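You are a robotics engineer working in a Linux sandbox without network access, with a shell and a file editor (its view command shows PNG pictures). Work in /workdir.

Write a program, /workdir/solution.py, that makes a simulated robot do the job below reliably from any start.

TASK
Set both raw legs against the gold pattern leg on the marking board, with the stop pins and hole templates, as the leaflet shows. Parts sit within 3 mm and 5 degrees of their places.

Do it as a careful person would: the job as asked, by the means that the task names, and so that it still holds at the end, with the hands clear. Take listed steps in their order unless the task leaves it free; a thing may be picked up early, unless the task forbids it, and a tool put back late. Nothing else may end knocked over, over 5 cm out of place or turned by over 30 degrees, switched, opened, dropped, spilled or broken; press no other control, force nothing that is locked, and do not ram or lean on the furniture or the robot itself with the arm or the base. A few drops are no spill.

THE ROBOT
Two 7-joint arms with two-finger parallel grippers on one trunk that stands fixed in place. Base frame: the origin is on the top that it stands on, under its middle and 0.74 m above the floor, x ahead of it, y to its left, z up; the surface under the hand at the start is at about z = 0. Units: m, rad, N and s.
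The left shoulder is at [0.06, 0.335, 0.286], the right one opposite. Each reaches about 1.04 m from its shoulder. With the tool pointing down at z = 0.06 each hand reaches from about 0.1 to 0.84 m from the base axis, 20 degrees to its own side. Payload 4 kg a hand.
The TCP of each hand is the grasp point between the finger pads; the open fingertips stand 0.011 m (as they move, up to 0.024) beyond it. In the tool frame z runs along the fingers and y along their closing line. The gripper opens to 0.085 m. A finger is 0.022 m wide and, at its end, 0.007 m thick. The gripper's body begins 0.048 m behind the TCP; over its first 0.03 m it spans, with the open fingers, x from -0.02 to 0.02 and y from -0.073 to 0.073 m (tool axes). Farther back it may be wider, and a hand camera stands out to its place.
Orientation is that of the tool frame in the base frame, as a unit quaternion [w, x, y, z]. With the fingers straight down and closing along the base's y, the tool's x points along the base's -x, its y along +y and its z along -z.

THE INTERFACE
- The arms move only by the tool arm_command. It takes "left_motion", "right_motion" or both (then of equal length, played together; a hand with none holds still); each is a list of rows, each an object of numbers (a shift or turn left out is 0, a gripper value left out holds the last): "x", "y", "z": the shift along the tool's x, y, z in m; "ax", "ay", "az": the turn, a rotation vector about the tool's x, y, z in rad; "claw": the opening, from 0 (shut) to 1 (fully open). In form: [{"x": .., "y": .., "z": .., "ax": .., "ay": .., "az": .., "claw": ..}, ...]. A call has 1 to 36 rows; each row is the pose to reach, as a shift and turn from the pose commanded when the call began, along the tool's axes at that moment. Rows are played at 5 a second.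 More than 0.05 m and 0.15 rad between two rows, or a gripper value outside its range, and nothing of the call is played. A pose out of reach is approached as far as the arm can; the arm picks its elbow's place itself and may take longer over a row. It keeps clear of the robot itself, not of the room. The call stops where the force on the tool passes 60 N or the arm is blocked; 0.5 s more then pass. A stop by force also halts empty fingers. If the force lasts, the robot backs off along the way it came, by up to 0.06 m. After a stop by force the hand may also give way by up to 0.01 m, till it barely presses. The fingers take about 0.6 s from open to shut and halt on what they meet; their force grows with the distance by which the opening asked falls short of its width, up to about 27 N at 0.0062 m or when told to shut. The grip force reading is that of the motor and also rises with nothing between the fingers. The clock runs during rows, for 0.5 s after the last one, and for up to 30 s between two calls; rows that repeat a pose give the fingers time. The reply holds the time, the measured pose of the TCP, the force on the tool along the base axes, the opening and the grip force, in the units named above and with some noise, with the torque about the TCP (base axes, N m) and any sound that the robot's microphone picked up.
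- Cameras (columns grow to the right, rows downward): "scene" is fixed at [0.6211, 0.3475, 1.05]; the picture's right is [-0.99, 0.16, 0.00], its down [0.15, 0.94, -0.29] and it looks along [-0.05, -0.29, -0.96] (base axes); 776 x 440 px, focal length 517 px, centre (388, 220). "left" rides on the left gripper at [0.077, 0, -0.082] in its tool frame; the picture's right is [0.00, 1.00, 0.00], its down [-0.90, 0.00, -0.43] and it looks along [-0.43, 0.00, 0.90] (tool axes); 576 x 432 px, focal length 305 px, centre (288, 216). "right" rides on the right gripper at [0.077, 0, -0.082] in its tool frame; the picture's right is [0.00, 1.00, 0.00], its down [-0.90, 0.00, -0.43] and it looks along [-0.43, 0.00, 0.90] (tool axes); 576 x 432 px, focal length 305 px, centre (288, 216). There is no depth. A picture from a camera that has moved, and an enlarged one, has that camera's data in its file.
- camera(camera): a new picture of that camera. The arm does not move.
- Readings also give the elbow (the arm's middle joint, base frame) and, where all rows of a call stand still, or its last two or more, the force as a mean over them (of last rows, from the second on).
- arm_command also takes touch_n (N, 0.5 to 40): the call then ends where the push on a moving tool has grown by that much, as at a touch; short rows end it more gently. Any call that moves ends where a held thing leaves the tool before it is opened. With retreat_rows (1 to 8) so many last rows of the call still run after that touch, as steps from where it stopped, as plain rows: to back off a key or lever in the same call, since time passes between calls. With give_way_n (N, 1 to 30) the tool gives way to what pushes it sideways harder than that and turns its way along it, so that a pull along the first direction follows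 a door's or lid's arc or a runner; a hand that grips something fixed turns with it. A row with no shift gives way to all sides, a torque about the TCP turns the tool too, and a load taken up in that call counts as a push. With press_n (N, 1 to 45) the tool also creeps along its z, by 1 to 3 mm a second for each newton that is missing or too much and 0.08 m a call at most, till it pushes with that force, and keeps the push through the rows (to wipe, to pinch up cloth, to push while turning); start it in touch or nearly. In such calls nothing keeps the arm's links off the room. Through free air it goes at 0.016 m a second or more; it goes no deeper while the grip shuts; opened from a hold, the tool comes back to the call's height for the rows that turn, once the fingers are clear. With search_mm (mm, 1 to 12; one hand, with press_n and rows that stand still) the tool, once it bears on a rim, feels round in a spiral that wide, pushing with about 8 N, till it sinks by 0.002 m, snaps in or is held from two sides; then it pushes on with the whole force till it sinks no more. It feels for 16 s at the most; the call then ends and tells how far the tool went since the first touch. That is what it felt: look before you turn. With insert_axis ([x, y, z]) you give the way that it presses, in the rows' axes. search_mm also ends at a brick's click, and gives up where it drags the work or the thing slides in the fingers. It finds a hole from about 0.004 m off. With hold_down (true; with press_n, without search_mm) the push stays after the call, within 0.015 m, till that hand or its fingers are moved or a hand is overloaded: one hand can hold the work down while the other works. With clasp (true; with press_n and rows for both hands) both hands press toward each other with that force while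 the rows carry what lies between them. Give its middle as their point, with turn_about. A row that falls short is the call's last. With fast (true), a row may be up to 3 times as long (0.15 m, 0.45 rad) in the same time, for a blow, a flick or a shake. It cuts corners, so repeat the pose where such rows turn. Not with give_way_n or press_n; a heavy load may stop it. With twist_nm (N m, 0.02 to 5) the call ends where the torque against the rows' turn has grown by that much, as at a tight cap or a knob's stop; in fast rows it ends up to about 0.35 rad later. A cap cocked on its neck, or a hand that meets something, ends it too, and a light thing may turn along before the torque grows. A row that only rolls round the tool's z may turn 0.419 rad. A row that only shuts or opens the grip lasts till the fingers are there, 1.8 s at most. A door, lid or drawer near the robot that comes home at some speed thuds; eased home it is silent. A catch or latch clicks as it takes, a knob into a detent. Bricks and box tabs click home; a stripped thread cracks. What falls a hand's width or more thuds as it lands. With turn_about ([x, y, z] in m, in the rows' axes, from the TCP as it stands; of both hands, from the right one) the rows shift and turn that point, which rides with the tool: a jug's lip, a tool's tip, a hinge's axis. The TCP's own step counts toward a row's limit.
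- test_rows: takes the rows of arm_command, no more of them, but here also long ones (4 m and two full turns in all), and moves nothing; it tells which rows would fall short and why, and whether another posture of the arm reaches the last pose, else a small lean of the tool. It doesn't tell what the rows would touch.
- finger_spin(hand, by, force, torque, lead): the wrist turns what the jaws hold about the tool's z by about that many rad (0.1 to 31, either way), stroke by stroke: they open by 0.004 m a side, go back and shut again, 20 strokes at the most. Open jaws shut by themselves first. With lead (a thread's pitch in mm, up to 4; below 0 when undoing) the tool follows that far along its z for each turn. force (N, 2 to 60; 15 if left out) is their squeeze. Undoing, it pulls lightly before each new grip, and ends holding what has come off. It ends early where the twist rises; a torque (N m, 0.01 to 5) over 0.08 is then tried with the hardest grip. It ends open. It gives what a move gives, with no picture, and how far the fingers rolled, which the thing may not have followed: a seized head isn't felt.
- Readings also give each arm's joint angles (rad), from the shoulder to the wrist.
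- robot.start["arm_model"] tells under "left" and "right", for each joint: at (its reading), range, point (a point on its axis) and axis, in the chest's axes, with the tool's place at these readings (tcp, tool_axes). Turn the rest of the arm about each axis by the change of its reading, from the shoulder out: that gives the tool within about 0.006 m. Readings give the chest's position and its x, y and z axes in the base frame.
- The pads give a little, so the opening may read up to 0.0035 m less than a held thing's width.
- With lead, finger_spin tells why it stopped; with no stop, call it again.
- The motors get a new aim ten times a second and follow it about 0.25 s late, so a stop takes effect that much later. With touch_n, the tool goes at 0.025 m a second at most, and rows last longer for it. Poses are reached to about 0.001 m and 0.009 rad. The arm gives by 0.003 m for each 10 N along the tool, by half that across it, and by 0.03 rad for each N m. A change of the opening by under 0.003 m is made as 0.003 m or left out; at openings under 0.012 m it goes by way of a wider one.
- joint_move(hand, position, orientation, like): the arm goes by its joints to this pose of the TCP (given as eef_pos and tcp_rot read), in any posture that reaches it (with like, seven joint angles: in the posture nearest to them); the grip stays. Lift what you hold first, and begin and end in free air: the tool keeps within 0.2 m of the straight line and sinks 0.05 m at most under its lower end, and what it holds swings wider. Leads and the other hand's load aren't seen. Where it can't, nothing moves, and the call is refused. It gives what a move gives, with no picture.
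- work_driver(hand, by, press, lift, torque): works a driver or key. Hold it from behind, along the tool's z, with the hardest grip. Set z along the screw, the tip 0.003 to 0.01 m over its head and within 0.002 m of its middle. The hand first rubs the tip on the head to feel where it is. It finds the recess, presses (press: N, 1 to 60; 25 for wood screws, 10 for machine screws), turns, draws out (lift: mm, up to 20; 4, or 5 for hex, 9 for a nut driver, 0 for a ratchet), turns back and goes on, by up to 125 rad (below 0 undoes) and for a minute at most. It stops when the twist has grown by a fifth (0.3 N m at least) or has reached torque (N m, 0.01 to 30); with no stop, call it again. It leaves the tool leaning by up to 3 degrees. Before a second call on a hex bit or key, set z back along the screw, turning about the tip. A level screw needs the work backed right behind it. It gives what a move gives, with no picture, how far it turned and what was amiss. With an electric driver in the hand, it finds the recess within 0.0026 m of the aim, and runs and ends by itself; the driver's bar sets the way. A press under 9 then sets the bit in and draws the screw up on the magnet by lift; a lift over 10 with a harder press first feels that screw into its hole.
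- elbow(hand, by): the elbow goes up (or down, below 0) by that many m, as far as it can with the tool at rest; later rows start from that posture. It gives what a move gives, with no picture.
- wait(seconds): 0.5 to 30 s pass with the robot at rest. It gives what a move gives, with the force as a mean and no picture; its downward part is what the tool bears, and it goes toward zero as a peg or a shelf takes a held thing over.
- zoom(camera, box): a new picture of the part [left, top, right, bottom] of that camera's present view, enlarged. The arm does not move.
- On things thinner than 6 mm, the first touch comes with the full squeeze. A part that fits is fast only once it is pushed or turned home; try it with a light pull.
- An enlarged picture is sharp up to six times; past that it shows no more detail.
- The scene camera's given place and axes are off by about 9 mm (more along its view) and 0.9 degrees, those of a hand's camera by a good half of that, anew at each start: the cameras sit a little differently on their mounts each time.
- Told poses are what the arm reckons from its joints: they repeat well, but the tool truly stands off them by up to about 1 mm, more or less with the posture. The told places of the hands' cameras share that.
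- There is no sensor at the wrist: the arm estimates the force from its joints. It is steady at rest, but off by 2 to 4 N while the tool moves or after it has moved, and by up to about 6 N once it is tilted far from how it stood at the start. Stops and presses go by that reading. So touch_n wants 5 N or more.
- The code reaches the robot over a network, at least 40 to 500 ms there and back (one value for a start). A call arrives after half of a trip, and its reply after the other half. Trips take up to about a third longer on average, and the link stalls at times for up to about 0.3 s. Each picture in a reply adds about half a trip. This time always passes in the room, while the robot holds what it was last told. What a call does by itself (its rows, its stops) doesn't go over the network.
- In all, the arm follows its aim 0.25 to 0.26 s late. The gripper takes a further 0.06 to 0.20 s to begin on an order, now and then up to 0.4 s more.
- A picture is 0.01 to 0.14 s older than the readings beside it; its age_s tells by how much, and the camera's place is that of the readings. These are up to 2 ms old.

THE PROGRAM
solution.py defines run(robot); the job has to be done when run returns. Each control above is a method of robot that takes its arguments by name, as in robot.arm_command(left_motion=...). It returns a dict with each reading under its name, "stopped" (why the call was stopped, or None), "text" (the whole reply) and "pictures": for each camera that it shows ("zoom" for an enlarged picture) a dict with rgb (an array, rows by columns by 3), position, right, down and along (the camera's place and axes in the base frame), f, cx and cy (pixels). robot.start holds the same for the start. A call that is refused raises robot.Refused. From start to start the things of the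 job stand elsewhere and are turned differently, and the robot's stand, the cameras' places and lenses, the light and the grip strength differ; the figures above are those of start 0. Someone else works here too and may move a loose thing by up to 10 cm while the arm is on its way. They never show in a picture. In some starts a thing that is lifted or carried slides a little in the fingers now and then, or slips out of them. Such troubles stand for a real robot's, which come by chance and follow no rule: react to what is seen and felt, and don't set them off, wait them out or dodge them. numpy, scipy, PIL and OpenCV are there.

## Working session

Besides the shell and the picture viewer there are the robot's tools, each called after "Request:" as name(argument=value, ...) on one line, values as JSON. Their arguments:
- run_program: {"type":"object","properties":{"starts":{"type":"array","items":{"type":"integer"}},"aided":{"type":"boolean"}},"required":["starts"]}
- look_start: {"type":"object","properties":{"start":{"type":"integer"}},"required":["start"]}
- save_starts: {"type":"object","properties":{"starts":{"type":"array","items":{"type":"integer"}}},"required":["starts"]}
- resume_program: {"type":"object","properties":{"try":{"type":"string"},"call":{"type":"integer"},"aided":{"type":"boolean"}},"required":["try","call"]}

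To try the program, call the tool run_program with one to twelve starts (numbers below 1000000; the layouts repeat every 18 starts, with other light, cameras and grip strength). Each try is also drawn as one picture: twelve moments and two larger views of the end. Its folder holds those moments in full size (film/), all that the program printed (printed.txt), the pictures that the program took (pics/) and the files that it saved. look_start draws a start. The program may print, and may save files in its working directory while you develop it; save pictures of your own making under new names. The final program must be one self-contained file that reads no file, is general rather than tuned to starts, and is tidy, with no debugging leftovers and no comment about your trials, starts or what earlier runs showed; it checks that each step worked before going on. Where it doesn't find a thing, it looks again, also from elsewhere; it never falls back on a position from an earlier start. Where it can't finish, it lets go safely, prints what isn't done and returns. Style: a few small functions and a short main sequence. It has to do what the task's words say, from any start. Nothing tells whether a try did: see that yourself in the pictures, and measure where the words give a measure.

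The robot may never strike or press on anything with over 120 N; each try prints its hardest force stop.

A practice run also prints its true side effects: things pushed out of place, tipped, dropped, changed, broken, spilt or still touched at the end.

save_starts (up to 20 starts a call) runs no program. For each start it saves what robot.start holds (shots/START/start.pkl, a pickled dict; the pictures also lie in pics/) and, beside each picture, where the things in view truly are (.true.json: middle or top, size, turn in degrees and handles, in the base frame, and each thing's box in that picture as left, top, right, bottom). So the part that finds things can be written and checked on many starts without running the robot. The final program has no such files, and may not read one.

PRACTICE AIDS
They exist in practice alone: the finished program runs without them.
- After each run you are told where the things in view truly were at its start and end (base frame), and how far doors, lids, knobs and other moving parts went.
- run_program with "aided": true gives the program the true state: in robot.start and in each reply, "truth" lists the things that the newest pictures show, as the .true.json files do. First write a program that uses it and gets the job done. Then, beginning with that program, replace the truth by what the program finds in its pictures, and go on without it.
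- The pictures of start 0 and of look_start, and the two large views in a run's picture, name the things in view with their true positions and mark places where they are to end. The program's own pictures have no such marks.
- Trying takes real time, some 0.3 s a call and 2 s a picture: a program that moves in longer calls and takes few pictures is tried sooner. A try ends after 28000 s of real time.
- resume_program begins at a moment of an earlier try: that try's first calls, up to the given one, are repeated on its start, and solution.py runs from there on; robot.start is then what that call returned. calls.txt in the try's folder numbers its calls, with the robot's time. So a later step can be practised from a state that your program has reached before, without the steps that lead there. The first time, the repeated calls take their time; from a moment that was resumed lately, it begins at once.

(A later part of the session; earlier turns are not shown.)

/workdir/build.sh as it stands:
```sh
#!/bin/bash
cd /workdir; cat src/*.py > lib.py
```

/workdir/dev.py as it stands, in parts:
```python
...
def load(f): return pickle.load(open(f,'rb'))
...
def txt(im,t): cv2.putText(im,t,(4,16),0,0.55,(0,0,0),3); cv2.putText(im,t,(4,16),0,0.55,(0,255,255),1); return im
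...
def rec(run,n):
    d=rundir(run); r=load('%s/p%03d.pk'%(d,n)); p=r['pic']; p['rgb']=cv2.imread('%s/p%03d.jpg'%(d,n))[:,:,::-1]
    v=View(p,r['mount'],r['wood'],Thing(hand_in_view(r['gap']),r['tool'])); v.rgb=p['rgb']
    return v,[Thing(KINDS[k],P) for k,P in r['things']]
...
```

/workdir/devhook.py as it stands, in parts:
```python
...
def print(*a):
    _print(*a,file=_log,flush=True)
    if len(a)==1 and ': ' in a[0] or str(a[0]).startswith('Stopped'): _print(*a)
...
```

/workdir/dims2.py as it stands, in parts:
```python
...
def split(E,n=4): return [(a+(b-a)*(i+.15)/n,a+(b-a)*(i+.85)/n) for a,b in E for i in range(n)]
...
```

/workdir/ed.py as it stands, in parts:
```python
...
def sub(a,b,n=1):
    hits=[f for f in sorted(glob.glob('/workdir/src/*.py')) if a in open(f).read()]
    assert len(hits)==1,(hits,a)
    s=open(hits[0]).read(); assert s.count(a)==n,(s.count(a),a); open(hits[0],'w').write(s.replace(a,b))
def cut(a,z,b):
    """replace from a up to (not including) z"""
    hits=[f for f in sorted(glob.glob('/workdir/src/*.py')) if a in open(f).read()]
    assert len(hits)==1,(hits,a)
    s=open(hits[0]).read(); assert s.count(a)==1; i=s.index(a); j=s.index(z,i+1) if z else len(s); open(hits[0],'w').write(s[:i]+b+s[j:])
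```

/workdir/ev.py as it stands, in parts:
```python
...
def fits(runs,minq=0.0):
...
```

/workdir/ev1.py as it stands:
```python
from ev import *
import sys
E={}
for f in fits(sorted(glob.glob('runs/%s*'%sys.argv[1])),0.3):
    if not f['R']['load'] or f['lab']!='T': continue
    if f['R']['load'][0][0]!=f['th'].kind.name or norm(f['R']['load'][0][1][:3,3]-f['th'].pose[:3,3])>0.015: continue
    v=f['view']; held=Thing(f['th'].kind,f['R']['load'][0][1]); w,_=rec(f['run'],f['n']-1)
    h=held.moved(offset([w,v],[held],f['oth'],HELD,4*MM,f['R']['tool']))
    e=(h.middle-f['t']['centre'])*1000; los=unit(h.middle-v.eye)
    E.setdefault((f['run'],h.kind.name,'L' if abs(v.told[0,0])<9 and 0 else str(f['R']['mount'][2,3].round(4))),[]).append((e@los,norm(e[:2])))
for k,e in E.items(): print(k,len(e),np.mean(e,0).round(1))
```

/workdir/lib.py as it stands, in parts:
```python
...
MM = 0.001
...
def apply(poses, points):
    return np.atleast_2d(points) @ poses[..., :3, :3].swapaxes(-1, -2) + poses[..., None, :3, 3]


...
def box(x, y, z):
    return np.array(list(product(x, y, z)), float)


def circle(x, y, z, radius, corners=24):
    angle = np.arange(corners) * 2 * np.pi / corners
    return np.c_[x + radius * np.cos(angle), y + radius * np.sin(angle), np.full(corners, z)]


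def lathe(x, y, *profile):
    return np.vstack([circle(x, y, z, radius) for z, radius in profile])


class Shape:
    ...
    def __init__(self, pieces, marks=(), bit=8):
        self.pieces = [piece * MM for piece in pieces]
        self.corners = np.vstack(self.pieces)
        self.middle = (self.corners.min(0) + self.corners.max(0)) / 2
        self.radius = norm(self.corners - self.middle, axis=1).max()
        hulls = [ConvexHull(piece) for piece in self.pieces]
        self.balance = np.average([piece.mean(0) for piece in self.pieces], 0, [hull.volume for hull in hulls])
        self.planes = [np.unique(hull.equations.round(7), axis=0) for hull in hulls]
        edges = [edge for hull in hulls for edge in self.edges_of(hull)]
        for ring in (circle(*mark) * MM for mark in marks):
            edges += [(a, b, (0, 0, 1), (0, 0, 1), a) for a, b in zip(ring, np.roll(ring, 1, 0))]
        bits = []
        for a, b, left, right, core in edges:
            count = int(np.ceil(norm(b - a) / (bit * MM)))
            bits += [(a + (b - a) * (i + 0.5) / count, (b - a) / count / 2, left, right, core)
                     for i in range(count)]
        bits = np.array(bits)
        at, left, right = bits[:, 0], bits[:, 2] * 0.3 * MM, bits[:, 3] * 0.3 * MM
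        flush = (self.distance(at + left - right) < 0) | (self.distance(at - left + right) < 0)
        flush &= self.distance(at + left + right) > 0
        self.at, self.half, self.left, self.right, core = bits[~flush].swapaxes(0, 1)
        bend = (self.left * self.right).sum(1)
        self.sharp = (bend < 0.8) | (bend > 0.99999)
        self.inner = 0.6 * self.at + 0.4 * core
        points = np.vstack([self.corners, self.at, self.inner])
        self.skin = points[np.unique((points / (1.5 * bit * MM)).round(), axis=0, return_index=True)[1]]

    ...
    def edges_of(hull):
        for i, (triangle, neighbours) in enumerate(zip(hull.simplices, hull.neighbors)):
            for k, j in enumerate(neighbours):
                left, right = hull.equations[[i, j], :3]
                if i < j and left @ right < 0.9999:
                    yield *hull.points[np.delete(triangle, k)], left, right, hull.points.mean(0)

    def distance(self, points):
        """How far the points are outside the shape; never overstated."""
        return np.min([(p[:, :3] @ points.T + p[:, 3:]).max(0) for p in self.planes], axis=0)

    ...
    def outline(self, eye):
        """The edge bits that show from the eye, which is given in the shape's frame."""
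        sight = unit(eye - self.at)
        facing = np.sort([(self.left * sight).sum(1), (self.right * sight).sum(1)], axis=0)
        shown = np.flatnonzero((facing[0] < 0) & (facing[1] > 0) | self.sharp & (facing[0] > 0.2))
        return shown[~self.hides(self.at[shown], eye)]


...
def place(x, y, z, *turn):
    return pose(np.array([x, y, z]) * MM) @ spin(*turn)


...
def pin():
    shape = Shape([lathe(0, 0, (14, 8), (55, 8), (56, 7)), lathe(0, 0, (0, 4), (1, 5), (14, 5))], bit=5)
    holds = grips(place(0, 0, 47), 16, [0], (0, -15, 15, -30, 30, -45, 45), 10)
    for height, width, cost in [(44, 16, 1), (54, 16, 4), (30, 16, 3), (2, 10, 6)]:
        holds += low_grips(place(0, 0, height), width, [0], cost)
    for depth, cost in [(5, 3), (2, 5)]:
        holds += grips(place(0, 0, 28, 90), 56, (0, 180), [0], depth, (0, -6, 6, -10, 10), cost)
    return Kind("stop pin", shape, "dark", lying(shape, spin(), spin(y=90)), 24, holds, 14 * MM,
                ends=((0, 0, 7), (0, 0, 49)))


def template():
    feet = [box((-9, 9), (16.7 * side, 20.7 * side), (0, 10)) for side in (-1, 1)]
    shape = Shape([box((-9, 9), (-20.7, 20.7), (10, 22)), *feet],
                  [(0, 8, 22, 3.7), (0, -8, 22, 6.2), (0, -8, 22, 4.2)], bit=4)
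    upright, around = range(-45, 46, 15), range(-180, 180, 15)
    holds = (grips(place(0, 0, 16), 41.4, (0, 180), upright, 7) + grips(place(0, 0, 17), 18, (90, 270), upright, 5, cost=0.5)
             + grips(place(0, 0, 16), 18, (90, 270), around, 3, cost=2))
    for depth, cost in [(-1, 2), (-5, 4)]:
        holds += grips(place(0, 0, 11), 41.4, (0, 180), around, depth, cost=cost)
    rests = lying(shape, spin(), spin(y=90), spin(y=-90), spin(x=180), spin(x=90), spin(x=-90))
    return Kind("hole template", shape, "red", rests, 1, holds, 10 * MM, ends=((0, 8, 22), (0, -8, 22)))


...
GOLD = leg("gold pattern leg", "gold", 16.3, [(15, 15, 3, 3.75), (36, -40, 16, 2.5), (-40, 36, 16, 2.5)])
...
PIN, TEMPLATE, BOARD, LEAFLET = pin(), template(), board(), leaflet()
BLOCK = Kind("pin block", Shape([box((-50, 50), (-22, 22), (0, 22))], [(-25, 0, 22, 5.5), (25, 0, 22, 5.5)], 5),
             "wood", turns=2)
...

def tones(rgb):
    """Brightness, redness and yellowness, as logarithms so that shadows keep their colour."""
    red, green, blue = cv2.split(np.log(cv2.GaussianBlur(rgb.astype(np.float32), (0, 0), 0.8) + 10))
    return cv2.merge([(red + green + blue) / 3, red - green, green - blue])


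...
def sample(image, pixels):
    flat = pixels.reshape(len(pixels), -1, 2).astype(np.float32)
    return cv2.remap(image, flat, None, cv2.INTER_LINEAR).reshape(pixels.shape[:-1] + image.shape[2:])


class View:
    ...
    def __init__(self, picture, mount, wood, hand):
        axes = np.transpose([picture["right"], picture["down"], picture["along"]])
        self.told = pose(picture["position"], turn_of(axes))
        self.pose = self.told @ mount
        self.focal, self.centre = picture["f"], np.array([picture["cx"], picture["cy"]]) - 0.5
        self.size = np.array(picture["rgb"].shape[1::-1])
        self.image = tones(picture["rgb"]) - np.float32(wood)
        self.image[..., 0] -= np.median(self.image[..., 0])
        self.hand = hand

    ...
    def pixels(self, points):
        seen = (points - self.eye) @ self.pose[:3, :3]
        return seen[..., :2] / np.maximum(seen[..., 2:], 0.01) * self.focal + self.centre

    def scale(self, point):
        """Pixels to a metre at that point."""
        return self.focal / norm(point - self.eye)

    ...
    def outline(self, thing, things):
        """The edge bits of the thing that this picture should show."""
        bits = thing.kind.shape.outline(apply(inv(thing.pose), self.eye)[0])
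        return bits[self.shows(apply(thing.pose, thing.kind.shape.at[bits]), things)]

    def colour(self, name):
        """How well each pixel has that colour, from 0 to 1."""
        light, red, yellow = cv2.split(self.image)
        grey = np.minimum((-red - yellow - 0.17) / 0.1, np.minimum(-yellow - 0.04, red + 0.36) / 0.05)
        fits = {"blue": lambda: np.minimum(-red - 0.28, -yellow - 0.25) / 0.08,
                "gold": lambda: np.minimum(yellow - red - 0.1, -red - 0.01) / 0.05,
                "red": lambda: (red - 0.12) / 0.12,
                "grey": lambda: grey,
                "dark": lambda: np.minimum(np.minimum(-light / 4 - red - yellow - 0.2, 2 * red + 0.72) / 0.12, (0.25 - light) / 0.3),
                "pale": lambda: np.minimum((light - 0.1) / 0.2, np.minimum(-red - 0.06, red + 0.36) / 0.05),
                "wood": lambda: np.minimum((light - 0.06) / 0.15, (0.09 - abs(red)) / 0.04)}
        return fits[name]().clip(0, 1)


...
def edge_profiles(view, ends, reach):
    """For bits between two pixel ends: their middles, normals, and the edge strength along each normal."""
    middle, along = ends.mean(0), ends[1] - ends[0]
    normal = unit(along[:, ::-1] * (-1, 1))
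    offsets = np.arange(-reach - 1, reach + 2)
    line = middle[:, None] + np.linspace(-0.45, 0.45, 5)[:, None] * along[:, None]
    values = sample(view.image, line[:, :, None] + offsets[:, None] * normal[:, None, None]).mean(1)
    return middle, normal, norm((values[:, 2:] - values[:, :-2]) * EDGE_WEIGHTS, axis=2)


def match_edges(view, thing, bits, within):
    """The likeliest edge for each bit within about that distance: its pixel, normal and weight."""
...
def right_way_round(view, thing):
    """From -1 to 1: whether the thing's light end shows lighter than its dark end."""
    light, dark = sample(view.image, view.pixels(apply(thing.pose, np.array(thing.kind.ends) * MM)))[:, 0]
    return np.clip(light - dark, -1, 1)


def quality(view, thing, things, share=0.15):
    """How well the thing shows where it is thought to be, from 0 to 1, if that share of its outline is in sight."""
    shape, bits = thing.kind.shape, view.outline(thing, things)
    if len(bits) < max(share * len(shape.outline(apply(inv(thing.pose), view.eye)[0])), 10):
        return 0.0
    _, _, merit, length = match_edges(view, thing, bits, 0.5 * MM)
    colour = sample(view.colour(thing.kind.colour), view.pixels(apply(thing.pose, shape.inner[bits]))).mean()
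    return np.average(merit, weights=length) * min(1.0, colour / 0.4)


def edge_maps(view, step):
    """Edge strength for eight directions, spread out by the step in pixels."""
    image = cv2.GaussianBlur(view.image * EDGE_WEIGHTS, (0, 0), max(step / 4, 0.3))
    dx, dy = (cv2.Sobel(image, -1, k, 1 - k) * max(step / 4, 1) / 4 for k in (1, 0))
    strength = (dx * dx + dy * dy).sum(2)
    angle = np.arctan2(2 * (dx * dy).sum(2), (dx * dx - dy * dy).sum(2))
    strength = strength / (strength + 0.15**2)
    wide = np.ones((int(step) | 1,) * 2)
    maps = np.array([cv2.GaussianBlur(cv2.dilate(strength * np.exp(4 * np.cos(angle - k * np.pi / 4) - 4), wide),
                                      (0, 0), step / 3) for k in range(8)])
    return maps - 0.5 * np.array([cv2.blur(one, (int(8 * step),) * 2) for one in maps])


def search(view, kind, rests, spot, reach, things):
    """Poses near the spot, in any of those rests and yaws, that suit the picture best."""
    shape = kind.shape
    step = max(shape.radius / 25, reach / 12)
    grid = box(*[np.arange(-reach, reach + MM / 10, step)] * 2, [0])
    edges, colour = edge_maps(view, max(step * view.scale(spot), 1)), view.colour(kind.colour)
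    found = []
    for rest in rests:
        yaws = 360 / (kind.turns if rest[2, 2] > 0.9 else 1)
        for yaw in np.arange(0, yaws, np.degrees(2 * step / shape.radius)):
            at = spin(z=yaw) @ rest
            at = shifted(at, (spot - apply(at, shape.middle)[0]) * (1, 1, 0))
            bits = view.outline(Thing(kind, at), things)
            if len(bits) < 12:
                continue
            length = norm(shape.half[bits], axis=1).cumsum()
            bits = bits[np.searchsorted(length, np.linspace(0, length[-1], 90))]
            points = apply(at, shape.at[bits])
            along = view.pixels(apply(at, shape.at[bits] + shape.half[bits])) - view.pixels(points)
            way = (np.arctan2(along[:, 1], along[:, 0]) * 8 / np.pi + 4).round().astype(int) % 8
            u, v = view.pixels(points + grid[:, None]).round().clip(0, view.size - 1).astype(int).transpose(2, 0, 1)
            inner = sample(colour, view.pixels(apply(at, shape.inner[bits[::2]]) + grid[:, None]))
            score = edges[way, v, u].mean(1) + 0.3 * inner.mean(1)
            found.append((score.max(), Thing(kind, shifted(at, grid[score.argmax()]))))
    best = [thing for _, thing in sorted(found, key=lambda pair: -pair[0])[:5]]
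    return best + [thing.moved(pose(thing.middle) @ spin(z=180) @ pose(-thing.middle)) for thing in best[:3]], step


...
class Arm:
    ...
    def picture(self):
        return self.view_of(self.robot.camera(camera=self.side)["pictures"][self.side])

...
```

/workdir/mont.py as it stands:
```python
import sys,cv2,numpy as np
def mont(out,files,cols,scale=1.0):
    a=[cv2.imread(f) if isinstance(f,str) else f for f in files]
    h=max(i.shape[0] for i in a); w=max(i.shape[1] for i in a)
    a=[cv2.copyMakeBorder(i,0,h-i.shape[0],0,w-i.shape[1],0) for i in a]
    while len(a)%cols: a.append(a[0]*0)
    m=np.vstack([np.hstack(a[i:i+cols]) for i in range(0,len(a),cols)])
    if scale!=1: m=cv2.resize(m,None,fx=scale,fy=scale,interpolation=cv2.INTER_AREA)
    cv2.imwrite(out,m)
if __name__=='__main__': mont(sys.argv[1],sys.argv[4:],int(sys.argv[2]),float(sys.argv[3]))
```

View /workdir/v/a.png

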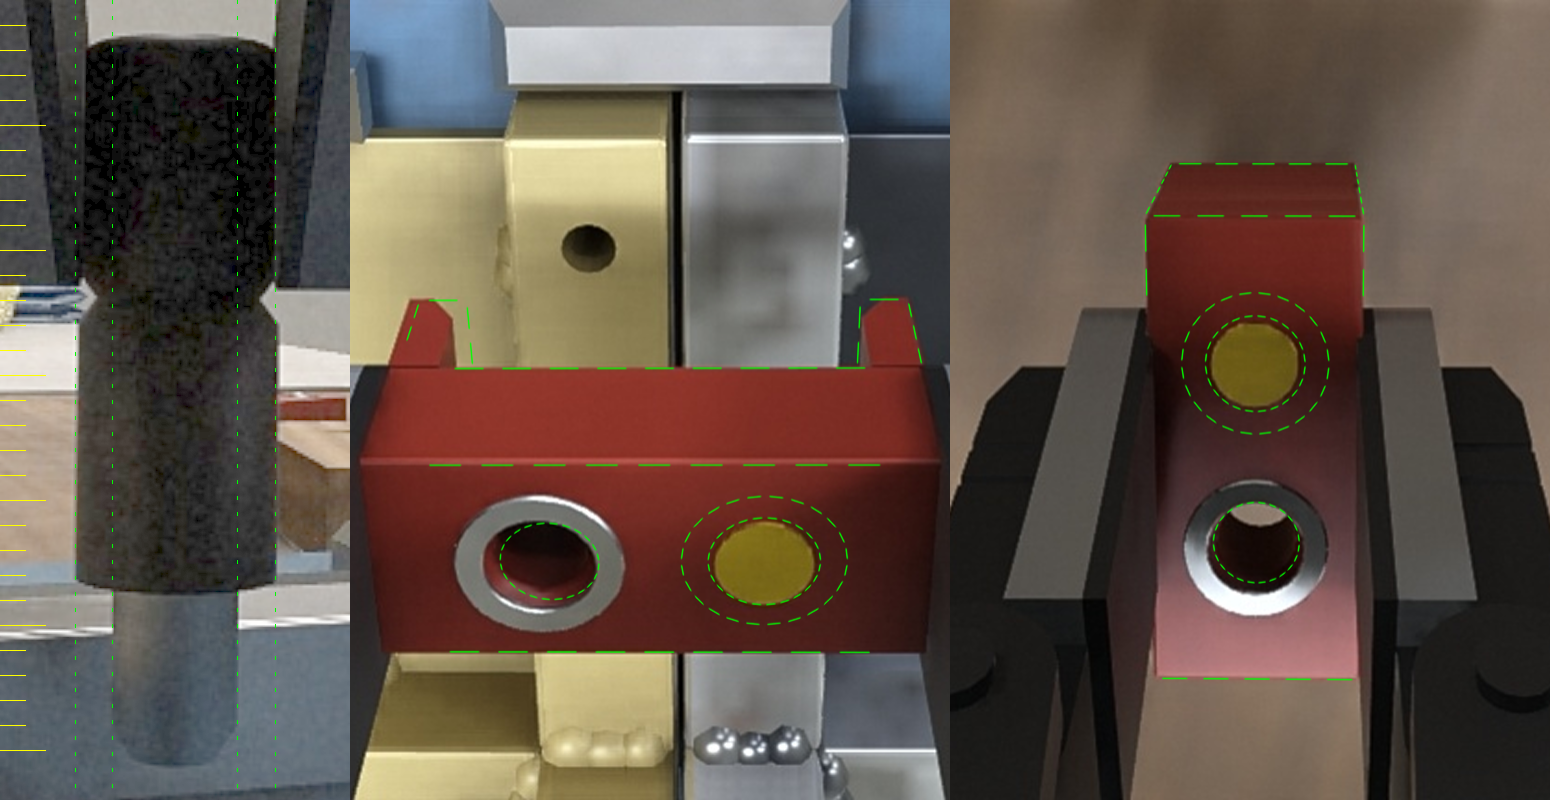

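```bash
cd /workdir && cat ed.py && python3 - <<'E'
from ed import *
sub('20_things','''lathe(0, 0, (14, 8), (55, 8), (56, 7)), lathe(0, 0, (0, 4), (1, 5), (14, 5))], bit=5)''','''lathe(0, 0, (14, 8), (54.5, 8), (56, 6.5)), lathe(0, 0, (0, 3.5), (2, 5), (14, 5))], bit=5)''')
sub('20_things','(16.7 * side, 20.7 * side)','(17 * side, 20.9 * side)')
sub('20_things','''box((-9, 9), (-20.7, 20.7), (10, 22)), *feet],
                  [(0, 8, 22, 3.7), (0, -8, 22, 6.2), (0, -8, 22, 4.2)], bit=4)''','''box((-9, 9), (-20.9, 20.9), (10, 22)), *feet],
                  [(0, 8.2, 22, 3.7), (0, -8.2, 22, 6.1), (0, -8.2, 22, 4.1)], bit=4)''')
sub('20_things','place(0, 0, 16), 41.4','place(0, 0, 16), 42')
sub('20_things','place(0, 0, 11), 41.4','place(0, 0, 11), 42')
sub('40_vision','''def tones(rgb):
    """Brightness, redness and yellowness, as logarithms so that shadows keep their colour."""
    red, green, blue = cv2.split(np.log(cv2.GaussianBlur(rgb.astype(np.float32), (0, 0), 0.8) + 10))
    return cv2.merge([(red + green + blue) / 3, red - green, green - blue])
''','''TONES = np.float32([[1 / 3, 1, 0], [1 / 3, -1, 1], [1 / 3, 0, -1]])


def smoothed(rgb):
    return cv2.GaussianBlur(rgb.astype(np.float32), (0, 0), 0.8) + 10


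def tones(rgb):
    """Brightness, redness and yellowness, as logarithms so that shadows keep their colour."""
    return np.log(smoothed(rgb)) @ TONES
''')
sub('40_vision','''        self.image = tones(picture["rgb"]) - np.float32(wood)
''','''        self.shades, self.image = smoothed(picture["rgb"]), tones(picture["rgb"]) - np.float32(wood)
''')
sub('40_vision','''    values = sample(view.image, line[:, :, None] + offsets[:, None] * normal[:, None, None]).mean(1)
''','''    values = sample(view.shades, line[:, :, None] + offsets[:, None] * normal[:, None, None]).mean(1)
    values = values / (values.mean(1, keepdims=True) + 1) @ TONES
''')
E
./build.sh; OMP_NUM_THREADS=1 python3 ev1.py 019 2>/dev/null
cat > ev3.py <<'E'
# features of labelled fits -> pickle
from ev import *
import sys
out=[]
for f in fits(sorted(sum([glob.glob('runs/%s*'%a) for a in sys.argv[1:]],[])),0.0):
    v,th,oth=f['view'],f['th'],f['oth']; s=th.kind.shape; bits=v.outline(th,oth)
    if len(bits)<10 or f['lab']=='?': continue
    _,_,merit,length=match_edges(v,th,bits,0.5*MM)
    if np.average(merit,weights=length)<0.35 and f['lab']=='F': continue
    px=v.pixels(apply(th.pose,s.inner[bits]))
    piece=np.argmin([(p[:,:3]@s.inner[bits].T+p[:,3:]).max(0) for p in s.planes],0)
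    out.append(dict(run=f['run'],n=f['n'],kind=th.kind.name,lab=f['lab'],q=f['q'],merit=merit,length=length,piece=piece,tone=sample(v.image,px),col=sample(v.colour(th.kind.colour),px),
        share=len(bits)/len(s.outline(apply(inv(th.pose),v.eye)[0])),scale=v.scale(th.middle),pose=th.pose,rw=right_way_round(v,th)))
pickle.dump(out,open('v/feat.pk','wb')); print(len(out))
E
OMP_NUM_THREADS=1 python3 ev3.py 019 2>/dev/null
```

```text
import glob
def sub(a,b,n=1):
    hits=[f for f in sorted(glob.glob('/workdir/src/*.py')) if a in open(f).read()]
    assert len(hits)==1,(hits,a)
    s=open(hits[0]).read(); assert s.count(a)==n,(s.count(a),a); open(hits[0],'w').write(s.replace(a,b))
def cut(a,z,b):
    """replace from a up to (not including) z"""
    hits=[f for f in sorted(glob.glob('/workdir/src/*.py')) if a in open(f).read()]
    assert len(hits)==1,(hits,a)
    s=open(hits[0]).read(); assert s.count(a)==1; i=s.index(a); j=s.index(z,i+1) if z else len(s); open(hits[0],'w').write(s[:i]+b+s[j:])
('019_start12', 'gold pattern leg', '0.0063') 2 [-0.3  1.2]
('019_start6', 'gold pattern leg', '0.0053') 4 [1.1 2.2]
('019_start6', 'raw leg', '0.0041') 2 [0.4 1. ]
('019_start6', 'raw leg', '0.0053') 2 [0.9 0.3]
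('019_start6', 'stop pin', '0.0041') 6 [1.5 1.4]
('019_start6', 'hole template', '0.0053') 3 [0.3 1.1]
('019_start6', 'hole template', '0.0041') 2 [2.6 1.7]
('019_start9', 'gold pattern leg', '-0.0025') 2 [-0.2  0.9]
('019_start9', 'raw leg', '-0.0025') 2 [0.6 1.6]
('019_start9', 'raw leg', '-0.005') 2 [1.5 0.6]
('019_start9', 'stop pin', '-0.005') 22 [2.1 2.2]
('019_start9', 'hole template', '-0.0025') 2 [2.6 1.7]
('019_start9', 'hole template', '-0.005') 2 [1.6 1.6]
737Traceback (most recent call last):
  File "<stdin>", line 2, in <module>
  File "/workdir/ed.py", line 4, in sub
    assert len(hits)==1,(hits,a)
           ^^^^^^^^^^^^
AssertionError: ([], '20_things')
```

```bash
cd /workdir && python3 - <<'E'
from ed import *
sub('''lathe(0, 0, (14, 8), (55, 8), (56, 7)), lathe(0, 0, (0, 4), (1, 5), (14, 5))], bit=5)''','''lathe(0, 0, (14, 8), (54.5, 8), (56, 6.5)), lathe(0, 0, (0, 3.5), (2, 5), (14, 5))], bit=5)''')
sub('(16.7 * side, 20.7 * side)','(17 * side, 20.9 * side)')
sub('''box((-9, 9), (-20.7, 20.7), (10, 22)), *feet],
                  [(0, 8, 22, 3.7), (0, -8, 22, 6.2), (0, -8, 22, 4.2)], bit=4)''','''box((-9, 9), (-20.9, 20.9), (10, 22)), *feet],
                  [(0, 8.2, 22, 3.7), (0, -8.2, 22, 6.1), (0, -8.2, 22, 4.1)], bit=4)''')
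sub('place(0, 0, 16), 41.4','place(0, 0, 16), 42')
sub('place(0, 0, 11), 41.4','place(0, 0, 11), 42')
sub('''def tones(rgb):
    """Brightness, redness and yellowness, as logarithms so that shadows keep their colour."""
    red, green, blue = cv2.split(np.log(cv2.GaussianBlur(rgb.astype(np.float32), (0, 0), 0.8) + 10))
    return cv2.merge([(red + green + blue) / 3, red - green, green - blue])
''','''TONES = np.float32([[1 / 3, 1, 0], [1 / 3, -1, 1], [1 / 3, 0, -1]])


def smoothed(rgb):
    return cv2.GaussianBlur(rgb.astype(np.float32), (0, 0), 0.8) + 10


def tones(rgb):
    """Brightness, redness and yellowness, as logarithms so that shadows keep their colour."""
    return np.log(smoothed(rgb)) @ TONES
''')
sub('''        self.image = tones(picture["rgb"]) - np.float32(wood)
''','''        self.shades, self.image = smoothed(picture["rgb"]), tones(picture["rgb"]) - np.float32(wood)
''')
sub('''    values = sample(view.image, line[:, :, None] + offsets[:, None] * normal[:, None, None]).mean(1)
''','''    values = sample(view.shades, line[:, :, None] + offsets[:, None] * normal[:, None, None]).mean(1)
    values = values / (values.mean(1, keepdims=True) + 1) @ TONES
''')
E
./build.sh; OMP_NUM_THREADS=1 python3 ev1.py 019 2>/dev/null &
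OMP_NUM_THREADS=1 python3 ev3.py 019 2>/dev/null; wait
cat > ev4.py <<'E'
import pickle,numpy as np,matplotlib; matplotlib.use('Agg'); import matplotlib.pyplot as plt
D=pickle.load(open('v/feat.pk','rb')); ks=['gold pattern leg','raw leg','stop pin','hole template','pin block']
fig,ax=plt.subplots(3,5,figsize=(20,11)); C={'T':'g','F':'r','X':'b'}
for j,k in enumerate(ks):
    for d in D:
        if d['kind']!=k: continue
        e=np.average(d['merit'],weights=d['length']); 
        pm=min([np.average(d['merit'][d['piece']==p],weights=d['length'][d['piece']==p]+1e-9) for p in set(d['piece']) if (d['piece']==p).mean()>0.12])
        ax[0,j].plot(e,d['col'].mean(),'.',c=C[d['lab']]); ax[1,j].plot(e,pm,'.',c=C[d['lab']])
        t=np.median(d['tone'],0); ax[2,j].plot(t[1],t[2],'.',c=C[d['lab']])
    ax[0,j].set_title(k+' edge/colour'); ax[1,j].set_title('edge/min piece'); ax[2,j].set_title('red/yellow')
    for a in ax[:,j]: a.grid()
plt.tight_layout(); plt.savefig('v/a.png',dpi=75)
E
python3 ev4.py
```

```text
('019_start12', 'gold pattern leg', '0.0063') 2 [0.5 0.9]
('019_start6', 'gold pattern leg', '0.0053') 4 [1.3 2. ]
('019_start6', 'raw leg', '0.0041') 2 [0.1 1.5]
('019_start6', 'raw leg', '0.0053') 2 [1.3 0.7]
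('019_start6', 'stop pin', '0.0041') 6 [-0.3  1. ]
('019_start6', 'hole template', '0.0053') 3 [0.1 0.9]
('019_start6', 'hole template', '0.0041') 2 [1.9 1.2]
('019_start9', 'gold pattern leg', '-0.0025') 2 [0.3 1. ]
('019_start9', 'raw leg', '-0.0025') 2 [0.8 1.3]
('019_start9', 'raw leg', '-0.005') 2 [2.2 1. ]
('019_start9', 'stop pin', '-0.005') 22 [0.7 1.4]
('019_start9', 'hole template', '-0.0025') 2 [2.5 1.5]
('019_start9', 'hole template', '-0.005') 2 [0.6 0.6]
725Traceback (most recent call last):
  File "/workdir/ev4.py", line 1, in <module>
    import pickle,numpy as np,matplotlib; matplotlib.use('Agg'); import matplotlib.pyplot as plt
    ^^^^^^^^^^^^^^^^^^^^^^^^^^^^^^^^^^^^
ModuleNotFoundError: No module named 'matplotlib'
```

```bash
cd /workdir && cat > ev4.py <<'E'
import pickle,numpy as np,cv2
D=pickle.load(open('v/feat.pk','rb')); ks=['gold pattern leg','raw leg','stop pin','hole template','pin block']
C={'T':(0,160,0),'F':(0,0,255),'X':(255,0,0)}; S=300
def panel(pts,xr,yr,title):
    im=np.full((S,S,3),255,np.uint8); f=lambda x,y:(int((x-xr[0])/(xr[1]-xr[0])*S),int(S-(y-yr[0])/(yr[1]-yr[0])*S))
    for g in np.arange(-1,1.01,0.1):
        c=(120,)*3 if abs(g*2-round(g*2))<1e-6 else (225,)*3
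        cv2.line(im,f(g,-9),f(g,9),c); cv2.line(im,f(-9,g),f(9,g),c)
    for x,y,l in pts: cv2.circle(im,f(x,y),2,C[l],-1)
    cv2.putText(im,title,(3,12),0,0.4,(0,0,0)); cv2.rectangle(im,(0,0),(S-1,S-1),(0,0,0)); return im
def feats(d):
    e=np.average(d['merit'],weights=d['length'])
    pm=min([np.average(d['merit'][d['piece']==p],weights=d['length'][d['piece']==p]+1e-9) for p in set(d['piece']) if (d['piece']==p).mean()>0.12])
    return e,d['col'].mean(),pm,*np.median(d['tone'],0)[1:]
if __name__=='__main__':
  cols=[]
  for k in ks:
    R=[(feats(d),d['lab']) for d in D if d['kind']==k]
    cols.append(np.vstack([panel([(f[0],f[1],l) for f,l in R],(0.2,1),(-0.02,1.02),k+' edge/colour'),panel([(f[0],f[2],l) for f,l in R],(0.2,1),(0,1),'edge/minpiece'),panel([(f[3],f[4],l) for f,l in R],(-0.6,0.9),(-0.7,0.6),'red/yellow')]))
  cv2.imwrite('v/a.png',np.hstack(cols))
E
python3 ev4.py
```

```text
(no output)
```

View /workdir/v/a.png

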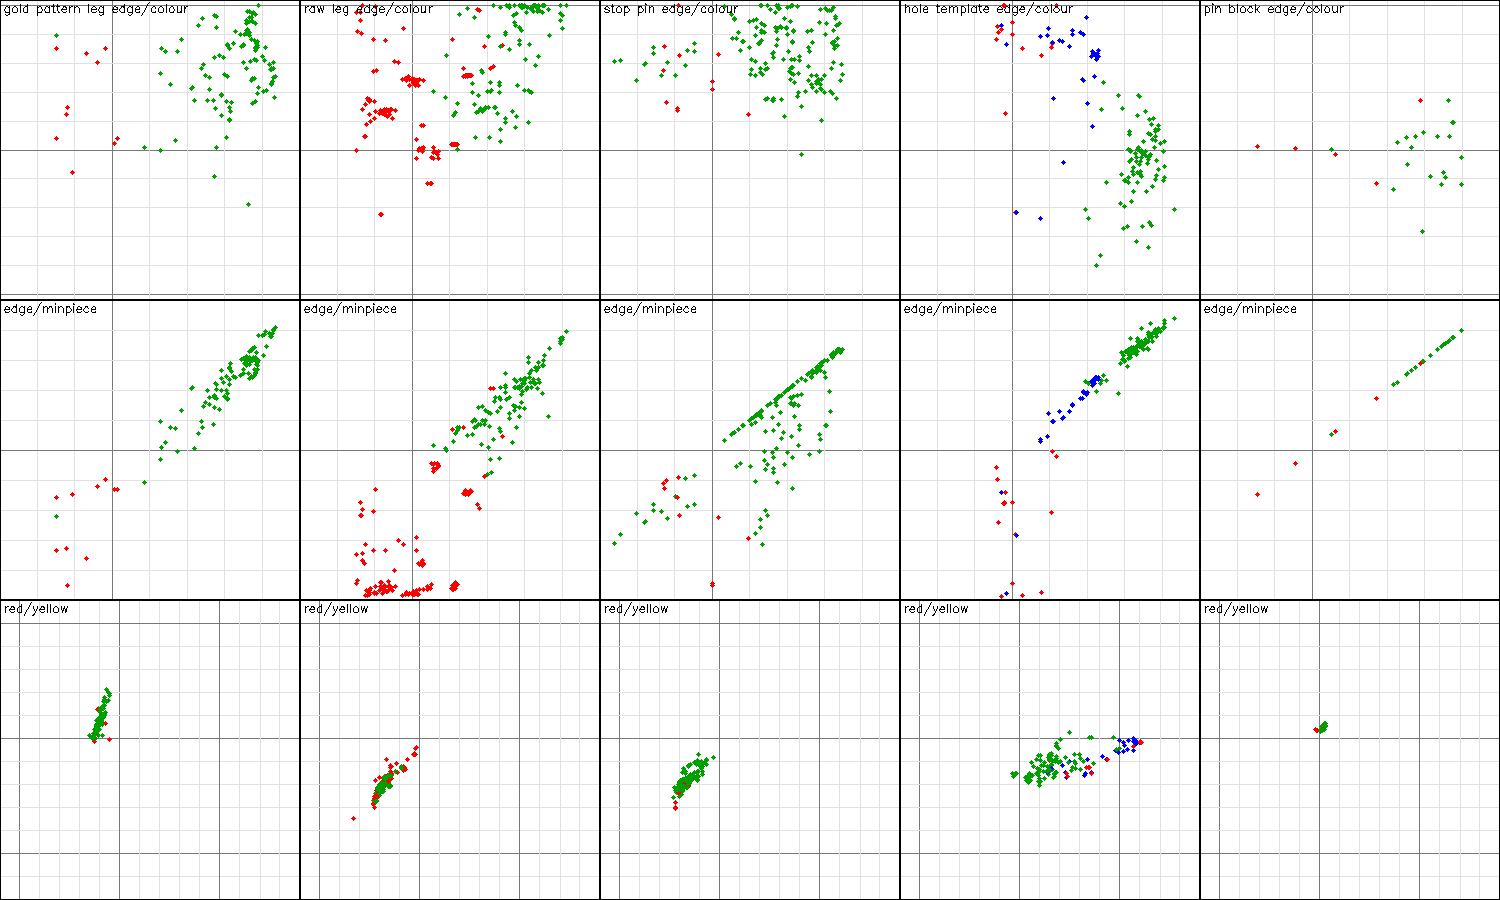

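```bash
cd /workdir && python3 - <<'E'
from ed import *
cut('''        edges = [edge for hull in hulls for edge in self.edges_of(hull)]''','''        bend = (self.left''','''        edges = [(*edge, k) for k, hull in enumerate(hulls) for edge in self.edges_of(hull)]
        for ring in (circle(*mark) * MM for mark in marks):
            edges += [(a, b, (0, 0, 1), (0, 0, 1), -1) for a, b in zip(ring, np.roll(ring, 1, 0))]
        bits = []
        for a, b, left, right, k in edges:
            count = int(np.ceil(norm(b - a) / (bit * MM)))
            bits += [(a + (b - a) * (i + 0.5) / count, (b - a) / count / 2, left, right, (k, k, k)) for i in range(count)]
        bits = np.array(bits)
        at, left, right = bits[:, 0], bits[:, 2] * 0.3 * MM, bits[:, 3] * 0.3 * MM
        flush = (self.distance(at + left - right) < 0) | (self.distance(at - left + right) < 0)
        flush &= self.distance(at + left + right) > 0
        self.at, self.half, self.left, self.right, owner = bits[~flush].swapaxes(0, 1)
        self.owner = owner[:, 0].astype(int)    # the piece of each bit, or -1 for a mark
''')
sub('''        self.balance = np.average([piece.mean(0) for piece in self.pieces], 0, [hull.volume for hull in hulls])
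''','''        cores = np.array([piece.mean(0) for piece in self.pieces])
        self.balance = np.average(cores, 0, [hull.volume for hull in hulls])
''')
sub('''        self.inner = 0.6 * self.at + 0.4 * core
''','''        self.inner = self.at + 0.4 * (cores[self.owner] - self.at) * (self.owner >= 0)[:, None]
''')
sub('''left, right, hull.points.mean(0)
''','''left, right
''')
cut('''    _, _, merit, length = match_edges(view, thing, bits, 0.5 * MM)''','''

def edge_maps''','''    _, _, merit, length = match_edges(view, thing, bits, 0.5 * MM)
    owner = shape.owner[bits]
    pieces = [owner == k for k in range(len(shape.pieces)) if (owner == k).mean() > 0.12]
    if not pieces:
        return 0.0
    weakest = min(np.average(merit[piece], weights=length[piece]) for piece in pieces)
    colour = sample(view.colour(thing.kind.colour), view.pixels(apply(thing.pose, shape.inner[bits[owner >= 0]]))).mean()
    return np.average(merit, weights=length) * min(1.0, colour / 0.4) * min(1.0, 0.4 + 2 * weakest)
''')
sub('''"red": lambda: (red - 0.12) / 0.12,''','''"red": lambda: np.minimum(red - 0.8 * yellow - 0.12, red + 0.04) / 0.12,''')
sub('''(spot - apply(at, shape.middle)[0]) * (1, 1, 0))''','''(spot - apply(at, shape.balance)[0]) * (1, 1, 0))''')
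E
./build.sh; python3 - <<'E'
from dev import *
print([ (k.name,(k.shape.balance*1000).round(),(k.shape.middle*1000).round()) for k in (GOLD,LEAFLET,BOARD,PIN,TEMPLATE)])
ims=[]
for run,n in [('019_start0',11),('019_start0',23),('019_start0',54),('019_start0',34)]:
    v,th=rec(run,n); im=cv2.resize(np.ascontiguousarray(v.rgb[:,:,::-1]),None,fx=1.3,fy=1.3)
    for y,c in [(-0.42,(0,255,0)),(-0.46,(0,255,255)),(-0.5,(0,0,255))]:
        for x in np.arange(-0.1,1.2,0.01):
            p=v.pixels(np.array([x,y,0]))*1.3
            if abs(p).max()<3000: cv2.circle(im,tuple(p.astype(int)),1,c,-1)
    ims.append(txt(im,'p%d'%n))
mont('v/a.png',ims,2)
E
```

```text
[('gold pattern leg', array([-23., -23.,  37.]), array([ 0.,  0., 89.])), ('leaflet', array([18.,  0., 88.]), array([  0.,   0., 132.])), ('marking board', array([-0., -0.,  8.]), array([ 0.,  0., 13.])), ('stop pin', array([-0., -0., 37.]), array([ 0.,  0., 28.])), ('hole template', array([ 0.,  0., 15.]), array([ 0.,  0., 11.]))]
```

View /workdir/v/a.png

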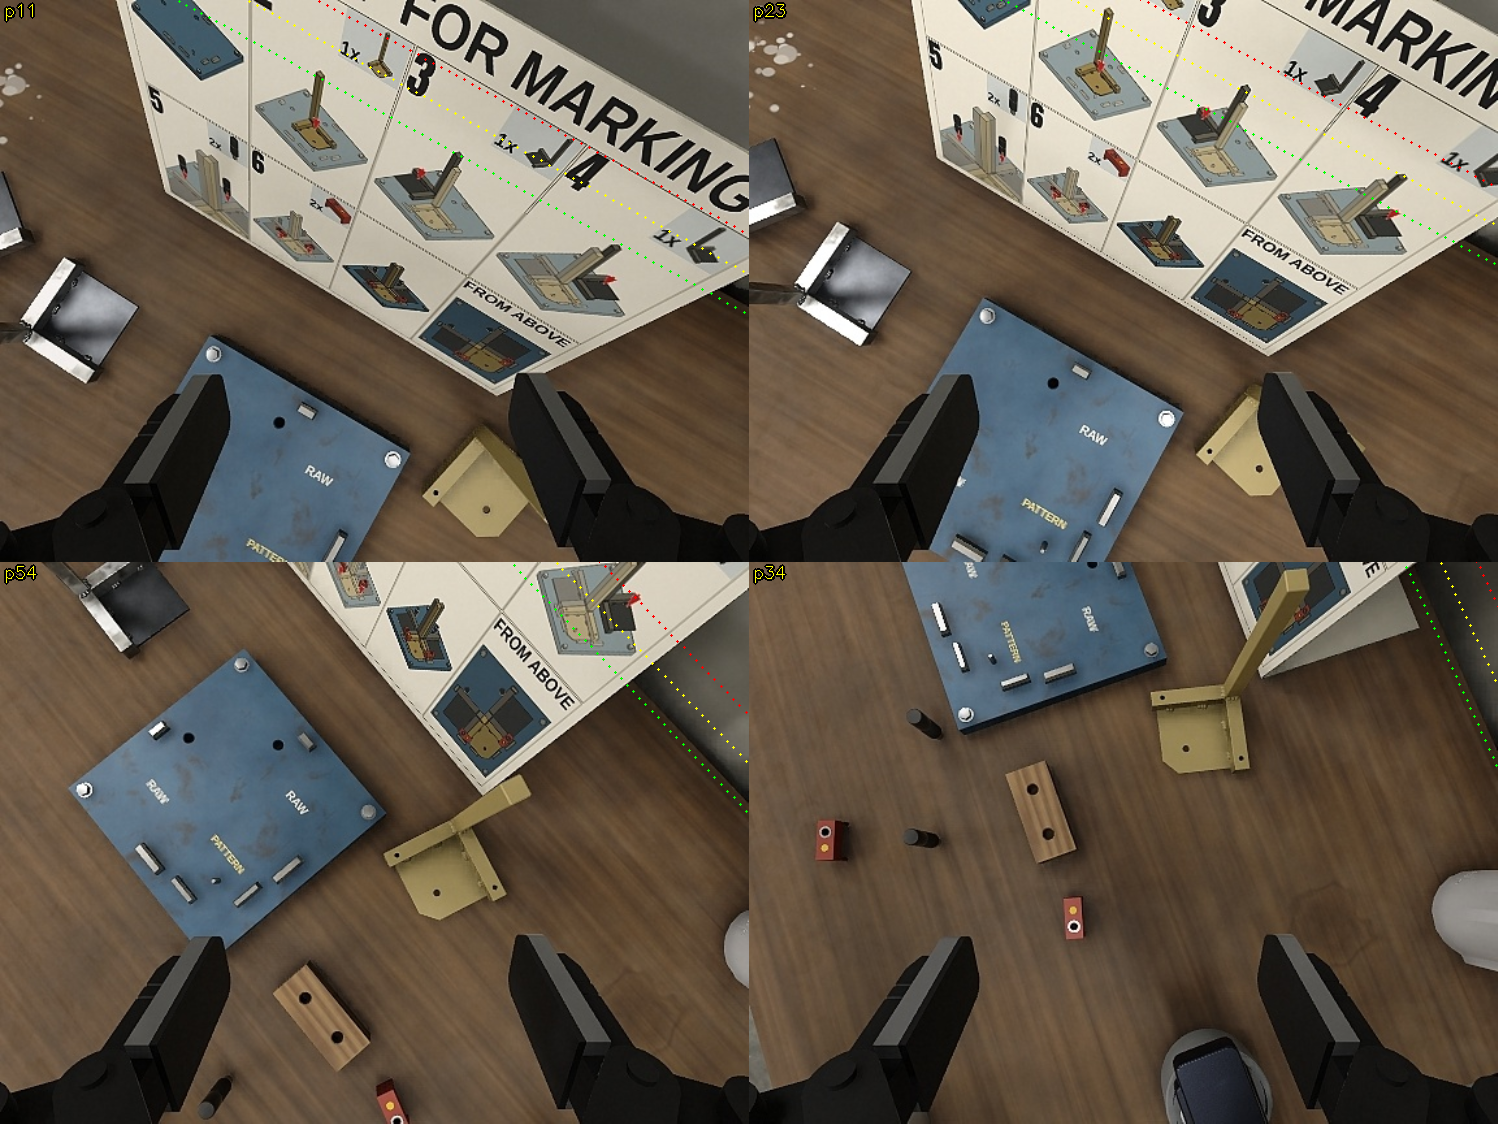

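```bash
cd /workdir && sed -n 308,318p runs/019_start9/calls.txt; grep -n joint_move runs/019_start9/calls.txt | head -4; sed -n 1,8p runs/019_start9/calls.txt; cat > solution.py <<'E'
import numpy as np
from scipy.spatial.transform import Rotation
def run(robot):
    r=robot.start; print(r['left_eef_pos'],r['left_force'],r['time'])
    R=Rotation.from_quat(np.roll(r['left_tcp_rot'],-1)).as_matrix()
    r=robot.arm_command(left_motion=[{}, {}, {}] if 0 else [{'x':0.0}]*3,press_n=12,search_mm=5,insert_axis=(-R[2]).tolist())
    print(r['text']); print(r['stopped'])
    robot.camera(camera='left')
E
```

```text
308 626.0 s zoom
309 628.1 s arm_command
310 628.4 s camera
311 628.8 s zoom
312 630.7 s arm_command
313 632.3 s arm_command
314 634.5 s arm_command
315 636.3 s arm_command
316 636.6 s camera
317 637.1 s zoom
318 638.7 s arm_command
2:2 11.1 s joint_move
5:5 24.0 s joint_move
13:13 44.0 s joint_move
20:20 59.8 s joint_move
1 1.7 s arm_command
2 11.1 s joint_move
3 12.5 s arm_command
4 14.5 s elbow
5 24.0 s joint_move
6 27.6 s arm_command
7 27.9 s camera
8 28.4 s zoom
```

Request:
resume_program(try="019_start9", call=314, aided=true)

```text
start 9: the program ran to its end; ended at 652 s after 2 calls; force stops 0; side effects: mk pin1 is still touched; picture: runs/020_start9/film.png
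truly, at the start (base frame, m): gold pattern leg middle [0.445, -0.246, 0.089], turned 171.0 degrees; raw leg middle [0.303, 0.221, 0.089], turned -94.0 degrees; stop pin middle [0.166, -0.187, 0.028], turned -57.0 degrees; hole template middle [0.286, -0.358, 0.011], turned -62.0 degrees; raw leg middle [0.498, 0.332, 0.089], turned -64.0 degrees; stop pin middle [0.278, -0.314, 0.008], turned -11.0 degrees; hole template middle [0.486, -0.363, 0.011], turned 28.0 degrees; leaflet middle [0.652, 0.006, 0.133], turned -86.0 degrees; pin block middle [0.308, -0.227, 0.011], turned -98.0 degrees
truly, at the end (base frame, m): gold pattern leg middle [0.3, -0.04, 0.105], turned -180.0 degrees; raw leg middle [0.299, 0.057, 0.105], turned 90.0 degrees; stop pin middle [0.357, 0.085, 0.03], turned -50.0 degrees; hole template middle [0.286, -0.358, 0.011], turned -62.0 degrees; raw leg middle [0.396, -0.04, 0.105], turned -89.0 degrees; stop pin middle [0.432, 0.027, 0.044], turned -94.0 degrees; hole template middle [0.486, -0.363, 0.011], turned 28.0 degrees; leaflet middle [0.652, 0.006, 0.133], turned -86.0 degrees; pin block middle [0.308, -0.227, 0.011], turned -98.0 degrees
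[0.4308, 0.0416, 0.0728] [-0.8, -1.0, -0.9] 634.5
time: 651.7
left_eef_pos: [0.4362, 0.0421, 0.0718]
left_tcp_rot: [0.301, 0.695, 0.525, -0.388]
left_force: [-0.2, 2.1, 4.9]
left_mean force: [-0.37, -0.47, 5.75]
left_moment: [-0.26, 0.28, 0.2]
left_finger_gap: 0.0156
left_grasp_force: 42.5
left_joint angles: [-0.127, 0.988, -0.293, 1.848, -1.037, 0.92, -0.461]
left_elbow: [0.4069, 0.38, 0.519]
right_eef_pos: [0.06, -0.5801, 0.4356]
right_tcp_rot: [0.004, 0.709, -0.705, 0.0]
right_force: [0.1, -0.3, 2.1]
right_mean force: [0.17, -0.21, 2.09]
right_moment: [0.0, 0.06, 0.01]
right_finger_gap: 0.0257
right_grasp_force: 0.1
right_joint angles: [-1.302, -0.161, 0.209, 1.588, 0.038, 1.705, -0.051]
right_elbow: [0.037, -0.2681, 0.7008]
left joints allow a turn about the tool's z of: [5.411, -2.793]
the left tool went since the first touch: [0.0054, 0.001, -0.0011]
chest position: [-0.0001, -0.0001, 0.2859]
chest axes: [[1.0, 0.0, 0.0001], [0.0, 1.0, 0.0], [-0.0001, 0.0, 1.0]]
None
```

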